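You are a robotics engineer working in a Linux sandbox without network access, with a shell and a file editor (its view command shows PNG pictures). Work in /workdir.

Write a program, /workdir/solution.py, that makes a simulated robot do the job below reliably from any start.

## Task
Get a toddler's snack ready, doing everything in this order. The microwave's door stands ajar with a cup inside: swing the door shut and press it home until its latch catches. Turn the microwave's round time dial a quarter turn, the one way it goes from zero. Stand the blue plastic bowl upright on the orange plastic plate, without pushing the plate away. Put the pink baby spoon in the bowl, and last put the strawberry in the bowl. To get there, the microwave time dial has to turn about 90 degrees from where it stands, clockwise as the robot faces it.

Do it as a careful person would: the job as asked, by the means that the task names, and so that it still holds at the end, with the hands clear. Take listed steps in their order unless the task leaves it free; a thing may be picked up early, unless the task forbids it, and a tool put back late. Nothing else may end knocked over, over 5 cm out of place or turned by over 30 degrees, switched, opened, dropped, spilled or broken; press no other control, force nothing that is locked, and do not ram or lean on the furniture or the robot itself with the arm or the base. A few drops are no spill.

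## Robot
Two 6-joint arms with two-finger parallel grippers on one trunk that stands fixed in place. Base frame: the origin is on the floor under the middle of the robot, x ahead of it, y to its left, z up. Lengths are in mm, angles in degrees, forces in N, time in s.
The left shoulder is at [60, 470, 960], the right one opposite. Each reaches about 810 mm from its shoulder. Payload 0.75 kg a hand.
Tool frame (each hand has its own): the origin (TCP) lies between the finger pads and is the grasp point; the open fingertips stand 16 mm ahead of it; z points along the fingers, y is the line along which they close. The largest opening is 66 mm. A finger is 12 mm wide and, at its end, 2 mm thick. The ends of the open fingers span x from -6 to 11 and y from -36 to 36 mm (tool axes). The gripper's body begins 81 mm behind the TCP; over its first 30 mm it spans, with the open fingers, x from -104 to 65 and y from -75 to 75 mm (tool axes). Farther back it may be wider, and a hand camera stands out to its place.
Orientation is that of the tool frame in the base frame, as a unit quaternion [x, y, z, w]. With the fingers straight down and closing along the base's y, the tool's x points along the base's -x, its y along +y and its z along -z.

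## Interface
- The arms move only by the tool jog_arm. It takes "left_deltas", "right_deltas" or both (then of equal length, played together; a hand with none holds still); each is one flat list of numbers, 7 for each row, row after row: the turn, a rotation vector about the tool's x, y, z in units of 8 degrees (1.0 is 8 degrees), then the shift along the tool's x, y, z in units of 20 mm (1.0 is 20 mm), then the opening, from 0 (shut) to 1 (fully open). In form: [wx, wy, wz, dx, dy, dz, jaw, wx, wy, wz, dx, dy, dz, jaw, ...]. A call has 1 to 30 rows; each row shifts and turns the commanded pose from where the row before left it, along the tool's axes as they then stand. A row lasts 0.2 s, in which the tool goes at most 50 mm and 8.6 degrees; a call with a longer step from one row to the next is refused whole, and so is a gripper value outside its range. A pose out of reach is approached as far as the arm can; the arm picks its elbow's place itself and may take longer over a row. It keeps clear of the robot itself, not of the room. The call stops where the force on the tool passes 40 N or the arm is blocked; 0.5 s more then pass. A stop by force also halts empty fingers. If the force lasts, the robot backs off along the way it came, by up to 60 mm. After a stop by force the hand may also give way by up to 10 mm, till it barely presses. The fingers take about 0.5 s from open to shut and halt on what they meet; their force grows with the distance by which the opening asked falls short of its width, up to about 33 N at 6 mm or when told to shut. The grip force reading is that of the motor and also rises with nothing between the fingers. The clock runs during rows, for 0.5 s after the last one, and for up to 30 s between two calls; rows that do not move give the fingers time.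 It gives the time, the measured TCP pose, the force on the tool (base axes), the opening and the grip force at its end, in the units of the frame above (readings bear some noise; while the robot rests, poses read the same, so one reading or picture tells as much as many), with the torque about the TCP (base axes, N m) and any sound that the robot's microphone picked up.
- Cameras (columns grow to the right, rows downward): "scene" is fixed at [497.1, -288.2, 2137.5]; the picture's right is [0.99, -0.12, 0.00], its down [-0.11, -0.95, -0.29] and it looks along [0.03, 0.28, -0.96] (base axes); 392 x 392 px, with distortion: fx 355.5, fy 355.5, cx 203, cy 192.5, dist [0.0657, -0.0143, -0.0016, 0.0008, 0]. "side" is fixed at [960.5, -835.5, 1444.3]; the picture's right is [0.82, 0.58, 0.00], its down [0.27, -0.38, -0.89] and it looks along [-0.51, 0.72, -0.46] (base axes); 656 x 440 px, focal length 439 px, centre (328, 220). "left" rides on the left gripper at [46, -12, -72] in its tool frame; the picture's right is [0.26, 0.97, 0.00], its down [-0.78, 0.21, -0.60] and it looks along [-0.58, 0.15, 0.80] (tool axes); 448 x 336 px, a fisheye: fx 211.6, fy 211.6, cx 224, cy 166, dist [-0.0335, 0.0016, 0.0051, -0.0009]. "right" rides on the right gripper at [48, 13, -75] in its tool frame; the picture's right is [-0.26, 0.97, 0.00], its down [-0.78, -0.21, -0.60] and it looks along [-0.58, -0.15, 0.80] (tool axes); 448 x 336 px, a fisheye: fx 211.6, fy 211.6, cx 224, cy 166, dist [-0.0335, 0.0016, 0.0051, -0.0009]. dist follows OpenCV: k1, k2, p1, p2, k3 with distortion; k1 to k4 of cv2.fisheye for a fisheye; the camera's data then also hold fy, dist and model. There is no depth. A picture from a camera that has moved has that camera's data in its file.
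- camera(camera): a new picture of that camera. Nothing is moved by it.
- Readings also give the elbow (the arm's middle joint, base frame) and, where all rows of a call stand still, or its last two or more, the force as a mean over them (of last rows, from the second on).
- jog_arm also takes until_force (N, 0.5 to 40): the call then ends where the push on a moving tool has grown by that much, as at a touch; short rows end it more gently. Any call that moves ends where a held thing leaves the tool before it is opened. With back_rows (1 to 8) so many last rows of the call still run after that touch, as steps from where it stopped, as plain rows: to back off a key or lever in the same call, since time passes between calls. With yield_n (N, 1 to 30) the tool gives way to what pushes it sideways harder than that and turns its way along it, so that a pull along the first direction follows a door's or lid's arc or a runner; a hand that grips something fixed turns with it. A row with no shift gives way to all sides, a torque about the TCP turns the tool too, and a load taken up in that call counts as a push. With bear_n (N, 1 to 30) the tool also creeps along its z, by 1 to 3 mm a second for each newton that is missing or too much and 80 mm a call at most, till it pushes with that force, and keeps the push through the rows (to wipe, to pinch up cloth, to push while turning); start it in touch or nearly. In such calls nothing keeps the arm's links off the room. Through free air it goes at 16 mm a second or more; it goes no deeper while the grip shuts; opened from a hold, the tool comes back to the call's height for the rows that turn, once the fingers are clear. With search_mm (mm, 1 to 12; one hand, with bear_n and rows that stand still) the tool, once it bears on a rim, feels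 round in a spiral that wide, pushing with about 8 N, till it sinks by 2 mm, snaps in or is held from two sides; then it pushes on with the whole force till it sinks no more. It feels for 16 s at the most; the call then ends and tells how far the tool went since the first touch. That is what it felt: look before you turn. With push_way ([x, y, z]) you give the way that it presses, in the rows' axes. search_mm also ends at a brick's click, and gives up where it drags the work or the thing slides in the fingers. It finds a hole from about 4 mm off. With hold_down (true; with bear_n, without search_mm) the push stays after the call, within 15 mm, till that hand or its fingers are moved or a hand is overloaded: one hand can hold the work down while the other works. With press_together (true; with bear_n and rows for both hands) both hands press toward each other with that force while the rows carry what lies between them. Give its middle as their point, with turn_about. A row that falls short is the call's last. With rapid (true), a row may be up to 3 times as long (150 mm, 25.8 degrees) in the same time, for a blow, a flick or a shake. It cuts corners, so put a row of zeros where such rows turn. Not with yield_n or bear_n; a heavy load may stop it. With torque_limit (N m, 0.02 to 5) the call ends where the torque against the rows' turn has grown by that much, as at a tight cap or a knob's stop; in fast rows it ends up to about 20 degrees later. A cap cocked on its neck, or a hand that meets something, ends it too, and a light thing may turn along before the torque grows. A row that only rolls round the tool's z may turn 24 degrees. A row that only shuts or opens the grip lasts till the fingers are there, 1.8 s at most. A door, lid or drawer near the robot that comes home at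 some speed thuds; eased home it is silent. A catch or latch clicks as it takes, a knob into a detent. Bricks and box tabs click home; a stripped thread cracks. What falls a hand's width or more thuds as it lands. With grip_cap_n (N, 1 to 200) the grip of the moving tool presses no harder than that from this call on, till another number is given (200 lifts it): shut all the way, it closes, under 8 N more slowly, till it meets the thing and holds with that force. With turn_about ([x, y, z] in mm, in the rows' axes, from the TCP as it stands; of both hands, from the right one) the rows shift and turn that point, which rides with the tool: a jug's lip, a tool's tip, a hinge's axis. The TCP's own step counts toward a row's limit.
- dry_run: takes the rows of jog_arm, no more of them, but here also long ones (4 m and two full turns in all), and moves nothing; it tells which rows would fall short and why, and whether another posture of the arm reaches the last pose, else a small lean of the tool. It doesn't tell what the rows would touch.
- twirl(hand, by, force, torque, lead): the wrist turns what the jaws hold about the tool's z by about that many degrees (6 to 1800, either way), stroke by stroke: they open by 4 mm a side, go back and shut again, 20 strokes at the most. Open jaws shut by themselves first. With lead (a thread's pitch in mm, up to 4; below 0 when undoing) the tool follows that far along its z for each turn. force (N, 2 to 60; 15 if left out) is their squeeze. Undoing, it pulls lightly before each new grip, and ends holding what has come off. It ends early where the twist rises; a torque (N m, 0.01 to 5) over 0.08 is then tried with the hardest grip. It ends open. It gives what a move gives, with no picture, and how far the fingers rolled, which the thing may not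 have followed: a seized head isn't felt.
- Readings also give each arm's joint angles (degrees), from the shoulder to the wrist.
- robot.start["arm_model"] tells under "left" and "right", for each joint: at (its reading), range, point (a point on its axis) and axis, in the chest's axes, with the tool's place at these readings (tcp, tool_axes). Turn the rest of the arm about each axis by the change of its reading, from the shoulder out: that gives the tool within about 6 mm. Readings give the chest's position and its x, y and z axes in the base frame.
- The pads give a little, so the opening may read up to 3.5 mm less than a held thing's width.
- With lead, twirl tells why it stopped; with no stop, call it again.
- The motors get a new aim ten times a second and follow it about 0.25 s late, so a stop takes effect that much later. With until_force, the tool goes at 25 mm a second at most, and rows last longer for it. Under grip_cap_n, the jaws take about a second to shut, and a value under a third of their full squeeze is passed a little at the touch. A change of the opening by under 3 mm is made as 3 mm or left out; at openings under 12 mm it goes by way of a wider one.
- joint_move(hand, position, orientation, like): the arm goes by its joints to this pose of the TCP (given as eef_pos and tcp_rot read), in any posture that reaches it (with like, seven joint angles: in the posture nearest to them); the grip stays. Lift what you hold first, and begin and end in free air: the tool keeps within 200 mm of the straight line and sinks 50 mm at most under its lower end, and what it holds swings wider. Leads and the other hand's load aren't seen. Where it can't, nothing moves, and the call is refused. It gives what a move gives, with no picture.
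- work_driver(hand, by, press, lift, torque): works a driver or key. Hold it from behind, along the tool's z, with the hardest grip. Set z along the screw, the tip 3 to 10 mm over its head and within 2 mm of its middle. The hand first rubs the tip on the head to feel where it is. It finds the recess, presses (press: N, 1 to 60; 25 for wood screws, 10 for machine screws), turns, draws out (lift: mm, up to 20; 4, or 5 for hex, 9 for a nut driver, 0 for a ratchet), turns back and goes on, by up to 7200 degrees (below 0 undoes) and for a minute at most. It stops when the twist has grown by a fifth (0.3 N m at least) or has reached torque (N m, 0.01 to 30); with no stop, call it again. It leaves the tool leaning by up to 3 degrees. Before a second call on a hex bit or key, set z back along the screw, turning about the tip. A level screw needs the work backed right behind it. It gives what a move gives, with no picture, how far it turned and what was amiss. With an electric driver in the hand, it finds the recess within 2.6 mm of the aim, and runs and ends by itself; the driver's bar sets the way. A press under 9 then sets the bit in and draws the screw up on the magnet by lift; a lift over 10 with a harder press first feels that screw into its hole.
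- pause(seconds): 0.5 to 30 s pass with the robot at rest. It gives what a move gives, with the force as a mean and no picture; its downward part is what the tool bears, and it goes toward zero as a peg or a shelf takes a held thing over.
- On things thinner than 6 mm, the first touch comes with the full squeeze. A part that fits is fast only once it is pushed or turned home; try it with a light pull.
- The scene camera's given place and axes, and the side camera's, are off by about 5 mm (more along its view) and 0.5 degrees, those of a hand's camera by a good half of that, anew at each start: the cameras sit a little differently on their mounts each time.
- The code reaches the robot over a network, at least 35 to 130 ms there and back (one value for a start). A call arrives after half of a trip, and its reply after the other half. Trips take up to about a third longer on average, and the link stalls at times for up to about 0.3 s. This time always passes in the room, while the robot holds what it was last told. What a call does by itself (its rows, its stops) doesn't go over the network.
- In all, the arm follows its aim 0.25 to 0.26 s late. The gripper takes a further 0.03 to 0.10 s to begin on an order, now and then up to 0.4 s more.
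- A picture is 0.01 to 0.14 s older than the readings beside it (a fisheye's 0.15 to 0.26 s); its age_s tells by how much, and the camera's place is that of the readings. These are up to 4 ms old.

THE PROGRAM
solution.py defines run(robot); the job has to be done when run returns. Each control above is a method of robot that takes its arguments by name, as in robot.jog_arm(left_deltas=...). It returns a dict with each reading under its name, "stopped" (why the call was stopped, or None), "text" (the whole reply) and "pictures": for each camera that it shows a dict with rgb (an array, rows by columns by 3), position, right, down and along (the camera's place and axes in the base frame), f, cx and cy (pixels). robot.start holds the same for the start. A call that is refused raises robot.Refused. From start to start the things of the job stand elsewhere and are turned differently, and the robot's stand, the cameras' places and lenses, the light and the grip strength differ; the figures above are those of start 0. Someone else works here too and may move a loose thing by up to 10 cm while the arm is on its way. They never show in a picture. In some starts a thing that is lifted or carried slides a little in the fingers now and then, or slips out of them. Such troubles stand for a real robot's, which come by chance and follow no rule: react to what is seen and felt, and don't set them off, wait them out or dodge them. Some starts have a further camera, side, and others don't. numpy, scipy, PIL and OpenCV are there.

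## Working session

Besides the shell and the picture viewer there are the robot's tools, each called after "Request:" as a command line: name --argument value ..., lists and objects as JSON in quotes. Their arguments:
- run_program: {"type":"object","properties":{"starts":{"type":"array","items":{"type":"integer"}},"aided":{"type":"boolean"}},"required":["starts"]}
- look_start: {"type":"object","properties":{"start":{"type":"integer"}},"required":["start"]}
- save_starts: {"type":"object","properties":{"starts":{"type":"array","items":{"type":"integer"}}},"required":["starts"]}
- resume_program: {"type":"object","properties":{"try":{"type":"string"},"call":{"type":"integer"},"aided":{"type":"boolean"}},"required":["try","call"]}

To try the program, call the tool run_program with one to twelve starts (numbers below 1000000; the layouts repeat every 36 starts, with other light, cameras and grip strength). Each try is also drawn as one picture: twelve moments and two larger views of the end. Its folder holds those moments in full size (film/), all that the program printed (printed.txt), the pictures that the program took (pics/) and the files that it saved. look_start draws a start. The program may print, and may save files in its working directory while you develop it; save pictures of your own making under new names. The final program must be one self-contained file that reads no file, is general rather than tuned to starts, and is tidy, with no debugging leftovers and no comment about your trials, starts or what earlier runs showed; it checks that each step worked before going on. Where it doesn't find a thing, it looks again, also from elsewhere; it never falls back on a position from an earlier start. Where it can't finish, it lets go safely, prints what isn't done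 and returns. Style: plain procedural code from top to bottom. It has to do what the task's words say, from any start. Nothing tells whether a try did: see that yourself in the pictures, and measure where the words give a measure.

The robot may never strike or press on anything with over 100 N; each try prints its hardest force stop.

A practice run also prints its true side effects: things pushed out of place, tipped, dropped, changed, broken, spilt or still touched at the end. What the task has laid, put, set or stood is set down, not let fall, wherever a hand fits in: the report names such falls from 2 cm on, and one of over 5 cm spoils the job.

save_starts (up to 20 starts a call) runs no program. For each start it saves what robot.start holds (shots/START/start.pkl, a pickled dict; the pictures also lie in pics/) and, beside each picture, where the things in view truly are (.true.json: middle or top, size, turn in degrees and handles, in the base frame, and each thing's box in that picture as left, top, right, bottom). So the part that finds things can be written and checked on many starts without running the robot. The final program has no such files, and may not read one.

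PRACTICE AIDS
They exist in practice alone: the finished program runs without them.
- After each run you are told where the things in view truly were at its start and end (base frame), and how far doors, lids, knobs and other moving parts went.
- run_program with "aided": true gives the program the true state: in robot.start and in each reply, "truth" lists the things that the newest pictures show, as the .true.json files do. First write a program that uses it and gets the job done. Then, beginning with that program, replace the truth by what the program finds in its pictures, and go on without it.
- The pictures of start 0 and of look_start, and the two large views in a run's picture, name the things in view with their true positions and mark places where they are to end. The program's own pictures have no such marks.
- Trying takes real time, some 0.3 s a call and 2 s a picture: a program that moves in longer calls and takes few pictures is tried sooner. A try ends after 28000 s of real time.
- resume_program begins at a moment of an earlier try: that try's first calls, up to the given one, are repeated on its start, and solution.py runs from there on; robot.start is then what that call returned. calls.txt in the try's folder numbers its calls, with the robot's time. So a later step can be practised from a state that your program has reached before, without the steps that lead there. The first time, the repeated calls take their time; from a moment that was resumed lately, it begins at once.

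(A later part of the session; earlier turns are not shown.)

```bash
cd /workdir; ls; wc -l src/*.py; cat build.sh; cat src/a_motion.py
```

```text
build.sh
clean.py
dev.py
exp.py
mont.py
mot.py
obj.py
p1.py
pics
pp.pkl
runs
sheet.py
shots
solution.py
src
start0
t1.py
t10.py
t11.py
t12.py
t13.py
t14.py
t2.py
t3.py
t4.py
t5.py
t6.py
t7.py
t8.py
t9.py
tab.py
vis.py
  180 src/a_motion.py
  295 src/b_vision.py
  105 src/c_microwave.py
  408 src/d_things.py
   58 src/z_dev.py
 1046 total
#!/bin/sh
cd /workdir/src; cat a_motion.py b_vision.py c_microwave.py d_things.py > ../clean.py
if [ "$1" = final ]; then cp ../clean.py ../solution.py; else cat ../clean.py z_dev.py $1 > ../solution.py; fi
"""Gets a toddler's snack ready: shuts the microwave, turns its dial, then sets out bowl, spoon and strawberry.

The arms' readings are only roughly true, so each target is measured with the camera of the hand that goes for it.
Lengths are in mm and angles in degrees.
"""
import re

import cv2
import numpy as np
from scipy.ndimage import gaussian_filter, map_coordinates
from scipy.optimize import least_squares, minimize
from scipy.spatial.transform import Rotation

HANDS = ('left', 'right')
SHOULDER = {'left': np.array([60., 470, 960]), 'right': np.array([60., -470, 960])}
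ARM, HAND = 606, 200                    # shoulder to wrist with a straight elbow; wrist to TCP
TIP = np.array([4., 0, 16])             # the middle of the fingertips, in the tool frame
OPEN = 66
UP = np.array([0., 0, 1])
DOWN = np.diag([-1., 1, -1])
LAG = np.array([[-.15, -.45], [1.3, .25]])  # how far shoulder and elbow trail their command, moving either way

state = {}      # the robot, its last reading, and what is known of its hands
place = {}      # where each thing was last seen: the middle of its foot, and its axes


# ---------------------------------------------------------------- moving

def rot(x, y=None, z=None):
    return Rotation.from_rotvec(np.array(x if y is None else (x, y, z), float), degrees=True).as_matrix()


def rotvec(R):
    return Rotation.from_matrix(R).as_rotvec(degrees=True)


def unit(v):
    return v / (np.linalg.norm(v, axis=-1, keepdims=True) + 1e-9)


def heading(v):
    return np.degrees(np.arctan2(v[..., 1], v[..., 0]))


def leaning(tilt, toward):
    """Tool axes that lean from straight down toward a heading, with the camera on the low side."""
    return rot(0, 0, toward) @ rot(0, 180 - tilt, 0)


def pose(hand):
    """The fingertips' place and the tool's axes, as read."""
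    R = Rotation.from_quat(state['reading'][hand + '_tcp_rot']).as_matrix()
    return state['reading'][hand + '_eef_pos'] + R @ TIP, R


def width(hand):
    return state['reading'][hand + '_width']


def wrist(hand, p, R):
    return p - R @ (TIP + HAND * UP) - SHOULDER[hand]


def arm_angles(hand, p, R):
    """The upper arm's rise and the elbow's bend at a pose."""
    w = wrist(hand, p, R)
    length = np.linalg.norm(w, axis=-1)
    half = np.arccos(np.minimum(length / ARM, 1))
    return np.degrees([np.arcsin(w[..., 2] / length) + half, 2 * half])


def in_reach(hand, p, R):
    """The place p, drawn back toward the shoulder if the arm is too short for it."""
    w = wrist(hand, p, R)
    excess = np.hypot(*w[:2]) - np.sqrt((ARM - 12) ** 2 - w[2] ** 2)
    return p - max(excess, 0) * unit(w * [1, 1, 0])


def lean_and_spin(hand, p, R):
    """A pose as numbers that blend without winding the wrist up: place, lean from straight down, spin."""
    axis = np.cross(-UP, R[:, 2])
    lean = unit(axis) * np.degrees(np.arctan2(np.linalg.norm(axis), -R[2, 2]))
    ahead = heading(wrist(hand, p, R))
    return np.r_[p, lean, ahead + (rotvec(rot(lean).T @ R @ DOWN)[2] - ahead + 180) % 360 - 180]


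def jog(hand, rows, **options):
    """Plays rows, and tells whether they ran to their end."""
    for i in range(0, len(rows), 30):
        reply = state['robot'].jog_arm(**{hand + '_deltas': np.ravel(rows[i:i + 30]).tolist()}, **options)
        state['reading'] = reply
        state['clicked'] |= 'click' in reply['text']
        if reply['stopped']:
            state['lag'][hand] = np.zeros(2)
            return False
    return True


def move(hand, p, R=None, jaw=None, step=35, turn=6):
    """Takes the fingertips straight to p, first taking up the slack of a joint that has to reverse."""
    p0, R0 = pose(hand)
    R = R0 if R is None else R
    p = in_reach(hand, np.array(p, float), R)
    if jaw is not None:
        state['jaw'][hand] = jaw
    aim = arm_angles(hand, p, R)
    change = aim - arm_angles(hand, p0, R0)
    lag = np.where(change > .08, LAG[1], np.where(change < -.08, LAG[0], state['lag'][hand]))
    slack = lag - state['lag'][hand]
    axis = unit(np.cross(wrist(hand, p0, R0), UP))
    q, Q = p0 - R0 @ TIP, R0
    for joint, by in ((np.array(state['reading'][hand + '_elbow']), slack[1]), (SHOULDER[hand], -slack[0])):
        q, Q = joint + rot(axis * by) @ (q - joint), rot(axis * by) @ Q
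    a, b = lean_and_spin(hand, p0, R0), lean_and_spin(hand, p, R)
    count = 1 + int(max(np.linalg.norm(p - p0) / step, (np.linalg.norm((b - a)[3:6]) + abs(b[6] - a[6])) / turn))
    rows = []
    for c in np.linspace(a, b, count + 1)[1:].tolist() + [b]:
        C = rot(c[3:6]) @ rot(0, 0, c[6]) @ DOWN
        tcp = c[:3] - C @ TIP
        rows.append([*rotvec(Q.T @ C) / 8, *Q.T @ (tcp - q) / 20, state['jaw'][hand] / OPEN])
        q, Q = tcp, C
    if not jog(hand, rows):
        return False
    state['lag'][hand] = np.clip(lag + aim - arm_angles(hand, *pose(hand)), *LAG)
    return True


def reach(hand, p, R=None, jaw=None, step=35, within=1.5):
    """Moves, and then makes up for what the soft joints fell short by."""
    R = pose(hand)[1] if R is None else R
    for _ in range(4):
        if not move(hand, p, R, jaw, step):
            return False
        if np.linalg.norm(pose(hand)[0] - in_reach(hand, p, R)) < within:
            break
    return True


def creep(hand, p, R=None, step=6):
    """Keeps close to the straight line to p by going in short moves. It ends early where something is in the way."""
    p0, R0 = pose(hand)
    way = unit(p - p0)
    for q in np.linspace(p0, p, 2 + int(np.linalg.norm(p - p0) / step))[1:]:
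        if not move(hand, q, R0 if R is None else R, step=4) or (q - pose(hand)[0]) @ way > step + 2:
            return False
    return True


def touch_down(hand, depth):
    """Lowers the tool until it no longer follows, by that depth at the most."""
    p, R = pose(hand)
    held_up = 0
    while held_up < 2 and pose(hand)[0][2] > p[2] - depth:
        before = pose(hand)[0][2]
        if not move(hand, [p[0], p[1], before - 3], R):
            return
        held_up = held_up + 1 if pose(hand)[0][2] > before - 1.2 else 0


def set_jaw(hand, opening, rows=3, **options):
    openings = np.linspace(state['jaw'][hand], opening, rows + 1)[1:]
    state['jaw'][hand] = opening
    return jog(hand, [[0] * 6 + [o / OPEN] for o in [*openings, opening, opening]], **options)


def travel(hand, p, R, jaw=None):
    """Takes an empty hand to a pose by way of free air, above everything on the counter."""
    here = pose(hand)[0]
    safe = state['counter'] + 130
    if here[2] < safe - 25:
        move(hand, [here[0], here[1], safe])
    if p[2] < safe - 25:
        move(hand, [p[0], p[1], safe], R, jaw)
    return reach(hand, p, R, jaw, within=6)


def park(hand):
    p = SHOULDER[hand] + [215, 0, 185]
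    if np.linalg.norm(pose(hand)[0] - p) > 60:
        travel(hand, p, DOWN, OPEN)
```

```bash
cd /workdir; cat src/b_vision.py
```

```text
# ---------------------------------------------------------------- cameras

def project(view, points):
    q = (points - view['at']) @ view['axes']
    k = view['dist']
    if view['fisheye']:
        r = np.hypot(q[..., 0], q[..., 1]) + 1e-9
        t = np.arctan2(r, q[..., 2])
        s = t * (1 + k[0] * t ** 2 + k[1] * t ** 4 + k[2] * t ** 6 + k[3] * t ** 8) / r
        x, y = q[..., 0] * s, q[..., 1] * s
    else:
        a, b = q[..., 0] / q[..., 2], q[..., 1] / q[..., 2]
        r = a * a + b * b
        s = 1 + k[0] * r + k[1] * r * r + k[4] * r ** 3
        x, y = a * s + 2 * k[2] * a * b + k[3] * (r + 2 * a * a), b * s + k[2] * (r + 2 * b * b) + 2 * k[3] * a * b
    return np.stack([x, y], -1) * view['K'].diagonal()[:2] + view['K'][:2, 2]


def rays(view, pixels):
    """The directions of pixels, in the camera's axes."""
    undo = cv2.fisheye.undistortPoints if view['fisheye'] else cv2.undistortPoints
    xy = undo(np.array(pixels, float).reshape(-1, 1, 2), view['K'], view['dist']).reshape(-1, 2)
    return unit(np.c_[xy, np.ones(len(xy))])


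def sample(view, points, image):
    return map_coordinates(image, np.moveaxis(project(view, points), -1, 0)[::-1], order=1, mode='nearest')


def turned(view, E):
    """The view as it is if the hand truly stands turned by E, about its fingertips, from its reading."""
    return dict(view, at=view['pivot'] + E @ (view['at'] - view['pivot']), axes=E @ view['axes'])


def as_view(picture):
    at = np.array(picture['position'], float)
    return {'rgb': picture['rgb'].astype(np.float32), 'shade': np.log(picture['rgb'].mean(2) + 15),
            'hidden': np.zeros(picture['rgb'].shape[:2], np.uint8),
            'at': at, 'pivot': at, 'axes': np.array([picture[k] for k in ('right', 'down', 'along')], float).T,
            'K': np.array([[picture['f'], 0, picture['cx']], [0, picture.get('fy', picture['f']), picture['cy']], [0, 0, 1.]]),
            'dist': np.array(picture.get('dist', np.zeros(5)), float), 'fisheye': picture.get('model') == 'fisheye'}


def find_mount(hand, view):
    """The camera's true place and its axes in the tool frame, from where it sees the outline of the open fingers."""
    p, R = pose(hand)
    view = dict(view, at=R.T @ (view['at'] - p) + TIP, axes=R.T @ view['axes'])
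    corners = np.array([[13.3, 47.3, -9], [9.5, 32.6, 16], [-1.1, 32.6, 16], [-15.1, 36.3, -24]])
    points, normals = [], []
    for side in (1, -1):
        for a, b in zip(corners[:-1], corners[1:]):
            points.append(np.linspace(a, b, 14)[1:-1] * [1, side, 1])
            normals.append(unit(np.gradient(project(view, points[-1]), axis=0))[:, ::-1] * [-side, side])
    points, normals = np.vstack(points), np.vstack(normals)
    grey = gaussian_filter(np.sqrt(view['rgb'].mean(2) + 5), 1)

    def darkness(shift):
        pixels = project(view, points - shift[..., None, :])
        a, b = [map_coordinates(grey, np.moveaxis(pixels + k * normals, -1, 0)[::-1], order=1) for k in (1, -1)]
        return (b - a).mean(-1)

    shifts = np.mgrid[-13.5:14:1.5, -13.5:14:1.5, -15:15.1:1.5].reshape(3, -1).T
    simplex = shifts[darkness(shifts).argmin()] + np.eye(4, 3)
    best = minimize(darkness, simplex[3], method='Nelder-Mead', options={'initial_simplex': simplex, 'xatol': .05})
    return view['at'] + best.x, view['axes']


def snap(camera):
    """A new picture; that of a hand's camera has the fingers marked as hidden."""
    reply = state['robot'].camera(camera=camera)
    view = as_view(reply['pictures'][camera])
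    if camera in HANDS:
        p, R = pose(camera)
        at, axes = state['mount'][camera]
        view.update(at=p + R @ (at - TIP), axes=R @ axes, pivot=p)
        finger = np.array([[18, 70, -45], [18, 33, -40], [9.5, 0, 16], [-1.1, 0, 16], [-29, 7, -64], [-29, 70, -64]])
        outline = np.linspace(finger[:-1], finger[1:], 8, axis=1).reshape(-1, 3) + [0, width(camera) / 2, 0]
        for side in (1, -1):
            pixels = project(view, p + (outline * [1, side, 1] - TIP) @ R.T)
            cv2.fillPoly(view['hidden'], [pixels.round().astype(np.int32)], 1)
    return view


# ---------------------------------------------------------------- seeing the microwave

# The microwave's front, from the foot of its dial: x into it, y to the left, z up.
KEYS = np.array([[0, y, z] for z in (87, 57) for y in (30, 0, -30)] + [[0, 25.5, -63], [0, -25.5, -63]])
KEY_RADII = [8.3] * 6 + [10] * 2
DISPLAY = np.array([2., 0, 131])
HINGE = np.array([4., 431, 0])
DIAL_HEIGHT = 118


def key_maps(view, dial, size):
    """For each key, how much the picture looks like its ring at shifts of up to size mm from where it belongs."""
    y, z = np.meshgrid(np.arange(70., -71, -1), np.arange(125., -101, -1))
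    pixels = project(view, np.stack([0 * y, y, z], -1) + dial).astype(np.float32)
    panel = cv2.remap(view['shade'].astype(np.float32), pixels[..., 0], pixels[..., 1], cv2.INTER_CUBIC)
    match = {}
    for radius in set(KEY_RADII):
        off = np.hypot(*np.mgrid[-15:16, -15:16]) - radius
        ring = np.exp(-off ** 2 / 2) - .5 * np.exp(-(off - 2.3) ** 2 / 2) - .5 * np.exp(-(off + 2.3) ** 2 / 2)
        match[radius] = cv2.filter2D(panel, -1, ring - ring.mean())
    return np.array([cv2.getRectSubPix(match[r], (2 * size + 1,) * 2, (70 - k[1], 125 - k[2])) for r, k in zip(KEY_RADII, KEYS)])


def best_shift(m):
    i, j = np.array(np.unravel_index(m[1:-1, 1:-1].argmax(), np.array(m.shape) - 2)) + 1
    y, z = [np.clip(.5 * (a - c) / min(a - 2 * b + c, -1e-6), -1, 1) for a, b, c in (m[i, j - 1:j + 2], m[i - 1:i + 2, j])]
    return np.array([0, len(m) // 2 - j - y, len(m) // 2 - i - z])


def find_panel(view):
    """The dial's foot and the hand's error of turn, from the lit display and the keys under it; or None."""
    red, green, blue = cv2.split(view['rgb'])
    lit = (np.minimum(green, blue) - 1.25 * red > 14) & (green > .65 * blue) & (blue > .9 * green)
    boxes = cv2.connectedComponentsWithStats(cv2.morphologyEx(lit.astype(np.uint8), cv2.MORPH_CLOSE, np.ones((7, 7))))[2][1:]
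    best, x = 0, None
    for box in boxes[np.argsort(-boxes[:, 4])[:3]]:
        ray = view['axes'] @ rays(view, box[:2] + (box[2:4] - 1) / 2)[0]
        if box[4] < 25 or ray[0] < .4:
            continue
        for distance in 110 * 1.03 ** np.arange(62):
            display = view['at'] + ray * distance / ray[0]
            ends = project(view, display + np.array([[0, 33, 0], [0, -33, 0]]))
            if not .55 < box[2] / np.linalg.norm(ends[0] - ends[1]) < 1.6:
                continue
            for roll in (-6, -3, 0, 3, 6):
                dial = view['pivot'] + rot(roll, 0, 0) @ (display - view['pivot']) - DISPLAY
                maps = key_maps(turned(view, rot(roll, 0, 0)), dial, 8).transpose(1, 2, 0)
                match = np.sqrt(np.clip(cv2.dilate(maps, np.ones((3, 3))), 0, 50)).mean(2)
                if match.max() > best:
                    best, x = match.max(), np.r_[dial + best_shift(match), roll, 0, 0]
    if x is None:
        return None
    for size in (6, 4, 3):
        guess = turned(view, rot(x[3:]))
        maps = key_maps(guess, x[:3], size)
        strength = maps.max((1, 2))
        rims = x[:3] + KEYS[:, None] + [[0, 9, 0], [0, -9, 0], [0, 0, 9], [0, 0, -9]]
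        good = (strength > .4 * np.sort(strength)[-4]) & ~sample(guess, rims, view['hidden']).any(1)
        if good.sum() < 4:
            return None
        seen = project(guess, x[:3] + KEYS + [best_shift(m) for m in maps])[good]
        fitted = least_squares(lambda x: np.r_[(project(turned(view, rot(x[3:])), x[:3] + KEYS[good]) - seen).ravel() / .3,
                                               x[3:] / 3], x, loss='soft_l1')
        x = fitted.x
    agree = np.hypot(*fitted.fun[:-3].reshape(-1, 2).T) < 2.7
    return (x[:3], rot(x[3:])) if agree.sum() >= 6 and KEYS[good][agree][:, 2].min() < 0 else None


def door_angle(view, dial):
    """How far the door stands open, from where its bright handle is seen; it counts as open if that isn't found."""
    z = np.arange(-70., 25, 3)
    handle = np.c_[-44.5 * (1 - ((z - 34) / 150) ** 2), 0 * z - 346, z]
    angles, match = np.arange(-2, 8, .1), []
    for angle in angles:
        middle = dial + HINGE + handle @ rot(0, 0, -angle).T
        across = unit(np.cross(middle - view['at'], UP))
        at = {k: sample(view, middle + k * across, view['shade']) for k in (-14, -12, -7, 0, 7, 12, 14)}
        edges = np.minimum(at[7] - at[12], .5) + np.minimum(at[-7] - at[-12], .5)
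        match.append(np.mean(edges + .5 * (at[0] - np.maximum(at[14], at[-14]))))
    return angles[np.argmax(match)] if max(match) > .5 else angles[-1]


def dial_angle(view, dial):
    """How far the dial is turned, from the white pointer on its bar."""
    along, across = np.meshgrid(np.linspace(9, 15, 5), [0, -1, 1, -3.5, 3.5])
    pointer = np.stack([0 * along - 21, across, along], -1)
    angles = np.arange(-20, 250)
    at = np.array([sample(view, dial + pointer @ rot(a, 0, 0).T, view['shade']).mean(1) for a in angles]).T
    return angles[np.argmax(at[0] - np.maximum(at[3], at[4]) + .5 * (at[1] + at[2] - at[3] - at[4]))]


# ---------------------------------------------------------------- seeing the things

def rings(*levels, x=0, squash=1):
    a = np.radians(np.arange(0, 360, 7.5))
    return np.vstack([np.c_[x + r * np.cos(a), squash * r * np.sin(a), z + 0 * a] for r, z in levels])


# The convex parts of each thing, from the middle of its foot; the spoon's head points along x.
SHAPE = {'plate': [rings((90, 21.5), (90, 17), (55, 0))],
         'bowl': [rings((60, 45.5), (57.5, 36), (49.5, 17), (26, 0))],
         'spoon': [rings((22.3, 8), (14, 0), x=47.7, squash=.63),
                   np.array([[x, side * y, z] for x, y in ((-70, 6.5), (-26, 6.3), (26, 4.4)) for side in (1, -1) for z in (0, 3.2)])],
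         'strawberry': [rings((11.7, 0), (15, 3.7), (14, 14), (9.2, 24), (2.6, 31.5))]}
# Hue, its tolerance, and the least saturation.
COLOUR = {'plate': (24, 10, .5), 'bowl': (221, 16, .35), 'spoon': (331, 20, .13), 'strawberry': (6, 14, .45)}
COVERED_BY = {'plate': ('bowl', 'spoon'), 'bowl': ('spoon', 'strawberry'), 'spoon': ('strawberry',), 'strawberry': ()}


def coloured(view, name):
    """The pixels that have a thing's colour, once the camera's cast is taken out."""
    rgb = view['rgb'] + 1
    grey = rgb[(rgb.min(2) > .7 * rgb.max(2)) & (rgb.min(2) > 25) & (rgb.max(2) < 235)]
    rgb /= np.median(grey / grey.mean(1)[:, None], axis=0)
    hue, saturation, value = cv2.split(cv2.cvtColor(cv2.GaussianBlur(rgb, (3, 3), .6), cv2.COLOR_RGB2HSV))
    middle, tolerance, least = COLOUR[name]
    own = saturation * ((abs((hue - middle + 180) % 360 - 180) < tolerance) & (saturation * value > 14))
    return ((own > least) & (own > .5 * cv2.dilate(own, np.ones((5, 5))))).astype(np.uint8)


def outside(view, parts, c, Q, directions):
    """By how many pixels these rays pass outside the outline of convex parts that stand at c with the axes Q."""
    w = unit((c - view['at']) @ view['axes'])
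    u = unit(np.cross(w, [0, 1, 0]))
    across = np.c_[u, np.cross(w, u)] * view['K'][0, 0]
    seen = directions @ across / np.maximum(directions @ w, .05)[:, None]
    gaps = []
    for part in parts:
        q = (part @ Q.T + c - view['at']) @ view['axes']
        q = q @ across / np.maximum(q @ w, 1)[:, None]
        q = q[cv2.convexHull(q.astype(np.float32), returnPoints=False)[:, 0]]
        normals = unit(np.roll(q, -1, 0) - q)[:, ::-1] * [1, -1]
        gaps.append((seen @ normals.T - (q * normals).sum(1)).max(1))
    return np.min(gaps, axis=0)


def fit_outline(view, name, own, edge, c, Q, loose):
    """Shifts and turns a thing, and tilts the camera, within about loose, till its outline lies on the edge's rays."""
    def gap(x, directions):
        return outside(turned(view, rot(x[4], x[5], 0)), SHAPE[name], c + x[:3], rot(0, 0, x[3]) @ Q, directions) + .4

    x, used = np.zeros(6), edge[own]
    for scale in (30, 20, 12, 8, 5, 3, 2, 1.5, 1, 1, 1):
        if scale == 5:
            used = edge[own | (abs(gap(x, edge)) < 8)]
        used = used[::1 + len(used) // 250]
        e = gap(x, used)
        J = np.array([gap(x + .05 * k, used) - e for k in np.eye(6)]).T / .05
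        weight = min(1, 60 / len(e)) / (scale ** 2 + e * e)
        doubt = np.linalg.inv(J.T * weight @ J + np.diag(loose ** -2.))
        step = doubt @ (J.T @ (weight * e) + x / loose ** 2)
        x -= step / max(1, abs(step).max() / 25)
    return c + x[:3], rot(0, 0, x[3]) @ Q, rot(x[4], x[5], 0), np.sqrt(doubt[0, 0] + doubt[1, 1])


def overlap(view, name, c, Q, mask, blob, hidden):
    """The share that a thing's outline and the pixels of its colour have in common."""
    pixels = project(view, np.vstack(SHAPE[name]) @ Q.T + c)
    low, high = np.clip([pixels.min(0) - 2, pixels.max(0) + 3], 0, mask.shape[::-1]).astype(int)
    step = 1 + max(high - low) // 120
    grid = np.mgrid[low[0]:high[0]:step, low[1]:high[1]:step].reshape(2, -1).T
    grid = grid[hidden[grid[:, 1], grid[:, 0]] == 0]
    if len(grid) < 12:
        return 0
    x, y = grid[outside(view, SHAPE[name], c, Q, rays(view, grid)) < 0].T
    return mask[y, x].sum() / max(len(x) + (blob > hidden).sum() / step ** 2 - blob[y, x].sum(), 1)


def locate(view, name, level, expected=None, held=False):
    """A thing's place and axes and the hand's error of turn, or None. It stands at about that level, unless it is held."""
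    close = view['fisheye']
    mask = cv2.morphologyEx(coloured(view, name), cv2.MORPH_CLOSE, np.ones((5, 5) if close else (3, 3)))
    hidden = view['hidden'].copy()
    for other in COVERED_BY[name]:
        hidden |= coloured(view, other)
    hidden[[0, -1]] = hidden[:, [0, -1]] = 1
    if close:
        y, x = np.indices(mask.shape)
        hidden[np.hypot(x - view['K'][0, 2], y - view['K'][1, 2]) > 1.03 * view['K'][0, 0]] = 1
    contours = cv2.findContours(mask, cv2.RETR_EXTERNAL, cv2.CHAIN_APPROX_NONE)[0]
    edge = np.vstack([np.zeros((0, 1, 2), int), *contours])[:, 0]
    edge = edge[cv2.dilate(hidden, np.ones((9, 9) if close else (3, 3)))[edge[:, 1], edge[:, 0]] == 0]
    labels = cv2.connectedComponents(cv2.dilate(mask, np.ones((7, 7) if close else (3, 3))))[1]
    owner = labels[edge[:, 1], edge[:, 0]]
    size = np.ptp(np.vstack(SHAPE[name]), axis=0)
    spin = 90 if name == 'spoon' else .01
    loose = np.array([15, 15, 15, spin, 12, 12] if held else [200, 200, 8, spin, 3, 3] if close else [200, 200, 2, spin, .01, .01])
    best, found = .55, None
    for label in np.argsort(-np.bincount(owner))[:8]:
        if (owner == label).sum() < 12:
            break
        blob = mask * (labels == label)
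        directions = rays(view, np.argwhere(blob)[::1 + int(blob.sum()) // 500, ::-1]) @ view['axes'].T
        ground = view['at'] + directions * (level + .6 * size[2] - view['at'][2]) / np.minimum(directions[:, 2:], -.02)
        middle = np.median(ground, axis=0)
        way = np.linalg.svd(ground - middle, full_matrices=False)[2][0]
        low, high = np.percentile((ground - middle) @ way, [1, 99])
        guesses = []
        if expected is not None and outside(view, SHAPE[name], *expected, directions @ view['axes']).min() < 0:
            guesses.append(expected)
        near = min(np.linalg.norm(middle - s) for s in SHOULDER.values()) < 950
        if near and not held and .4 < (high - low) / size[0] < 6:
            middle = (middle + way * (low + high) / 2 * (name == 'spoon')) * [1, 1, 0] + level * UP
            guesses += [(middle, rot(0, 0, heading(way) + turn)) for turn in ((0, 180) if name == 'spoon' else (0,))]
        for c, Q in guesses:
            c, Q, E, doubt = fit_outline(view, name, owner == label, rays(view, edge), np.r_[c[:2], level], Q, loose)
            score = overlap(turned(view, E), name, c, Q, mask, blob, hidden)
            if score > best and doubt < 20 and abs(c[2] - level) < 30 and (held or np.linalg.norm(rotvec(E)) < 11):
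                best, found = score, (c, Q, E)
    return found
```

```bash
cd /workdir; cat src/c_microwave.py
```

```text
# ---------------------------------------------------------------- the microwave

def find_microwave():
    """Looks along the counter for the microwave's panel, then measures it from nearer."""
    for y, z in ((150, 1135), (300, 1135), (0, 1135), (80, 1090), (220, 1180), (-80, 1100)):
        move('left', [365, y, z], leaning(72, 0))
        found = find_panel(snap('left'))
        if found:
            reach('left', found[0] + [-280, 10, 70], leaning(72, 0), within=8)
            state['dial'] = (find_panel(snap('left')) or found)[0]
            state['counter'] = state['dial'][2] - DIAL_HEIGHT
            return True
    return False


def dial_axes():
    """Tool axes that face the dial as squarely as the arm's reach allows."""
    for toward in range(0, -26, -2):
        R = leaning(80, toward)
        if np.linalg.norm(wrist('left', state['dial'] - [13, 0, 0], R)) < 562:
            break
    return R


def view_panel():
    """Measures the panel from close by. Gives that picture and the hand's error of turn, or None."""
    R = dial_axes()
    for offset in ([0, 0, -12], [-25, 0, -20], [-10, 15, 0], [-50, -15, -10]):
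        reach('left', state['dial'] - 95 * R[:, 2] + offset, R, within=3)
        if width('left') < OPEN - 3:
            set_jaw('left', OPEN, rows=1)
        view = snap('left')
        found = find_panel(view)
        if found and np.linalg.norm(found[0] - state['dial']) < 40:
            state['dial'] = found[0]
            return turned(view, found[1]), found[1]
    return None


def on_door(angle):
    """The pose of shut fingertips on the door's face, near its handle, with the door open by that angle."""
    return state['dial'] + HINGE + rot(0, 0, -angle) @ [-4, -290, 75], leaning(64, -min(.6 * angle, 30))


def press_door(firmly):
    """Pushes on the door till it clicks or the force stops the hand; firmly, it then adds short, growing pushes."""
    state['clicked'] = False
    home, R = on_door(0)
    while not state['clicked'] and pose('left')[0][0] < home[0] + 15:
        if not move('left', [pose('left')[0][0] + 3, home[1], home[2]], R, step=1.6):
            break
    stalled, R = pose('left')
    for length in (3, 4, 5, 6, 7, 8, 9.5, 11, 12.5) if firmly else ():
        if state['clicked'] or pose('left')[0][0] > stalled[0] + 7:
            break
        jog('left', [[0, 0, 0, *R.T @ [length / 20, 0, 0], 0], [0] * 7])
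        force = re.search(r'at (\d+) N', state['reading']['stopped'] or '')
        if force and int(force[1]) > 68:
            break


def shut_door():
    """Swings the door to and presses it home, more firmly if the latch hasn't caught."""
    move('left', state['dial'] + [-290, 180, 85], leaning(64, -20), 0)
    angles = (48, 36, 24, 14, 8)
    for attempt in range(4):
        move('left', *on_door(angles[0]), 0)
        for angle in angles[1:]:
            move('left', *on_door(angle), step=8)
        move('left', *on_door(4.5), step=4)
        press_door(firmly=attempt > 0)
        move('left', on_door(0)[0] - [50, 0, 0], step=10)
        move('left', state['dial'] + [-130, 100, 60], leaning(70, -5))
        seen = view_panel()
        angle = door_angle(seen[0], state['dial']) if seen else 8
        if angle < 1.3 or state['clicked'] and angle < 2:
            return True
        move('left', state['dial'] + [-130, 100, 60], leaning(70, -5), 0)
        angles = (14, 8)
    return False


def turn_dial():
    """Pinches the dial's bar and turns it clockwise till its pointer is seen a quarter turn from zero."""
    for attempt in range(5):
        seen = view_panel()
        if not seen:
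            return False
        angle = dial_angle(seen[0], state['dial'])
        if abs(angle - 90) < 7 or attempt == 4:
            return abs(angle - 90) < 15
        square = seen[1].T @ dial_axes()
        R = square @ rot(0, 0, angle)
        bar = state['dial'] - [13.5, 0, 0]
        reach('left', bar - 40 * R[:, 2], R, 26)
        reach('left', bar - 18 * R[:, 2], R, step=8, within=1)
        creep('left', bar, R, step=4)
        set_jaw('left', 0, grip_cap_n=12)
        if 5 < width('left') < 22:
            move('left', bar, square @ rot(0, 0, 90), turn=4)
        set_jaw('left', 30)
        creep('left', bar - 25 * R[:, 2], step=4)
        move('left', bar - 60 * R[:, 2])
```

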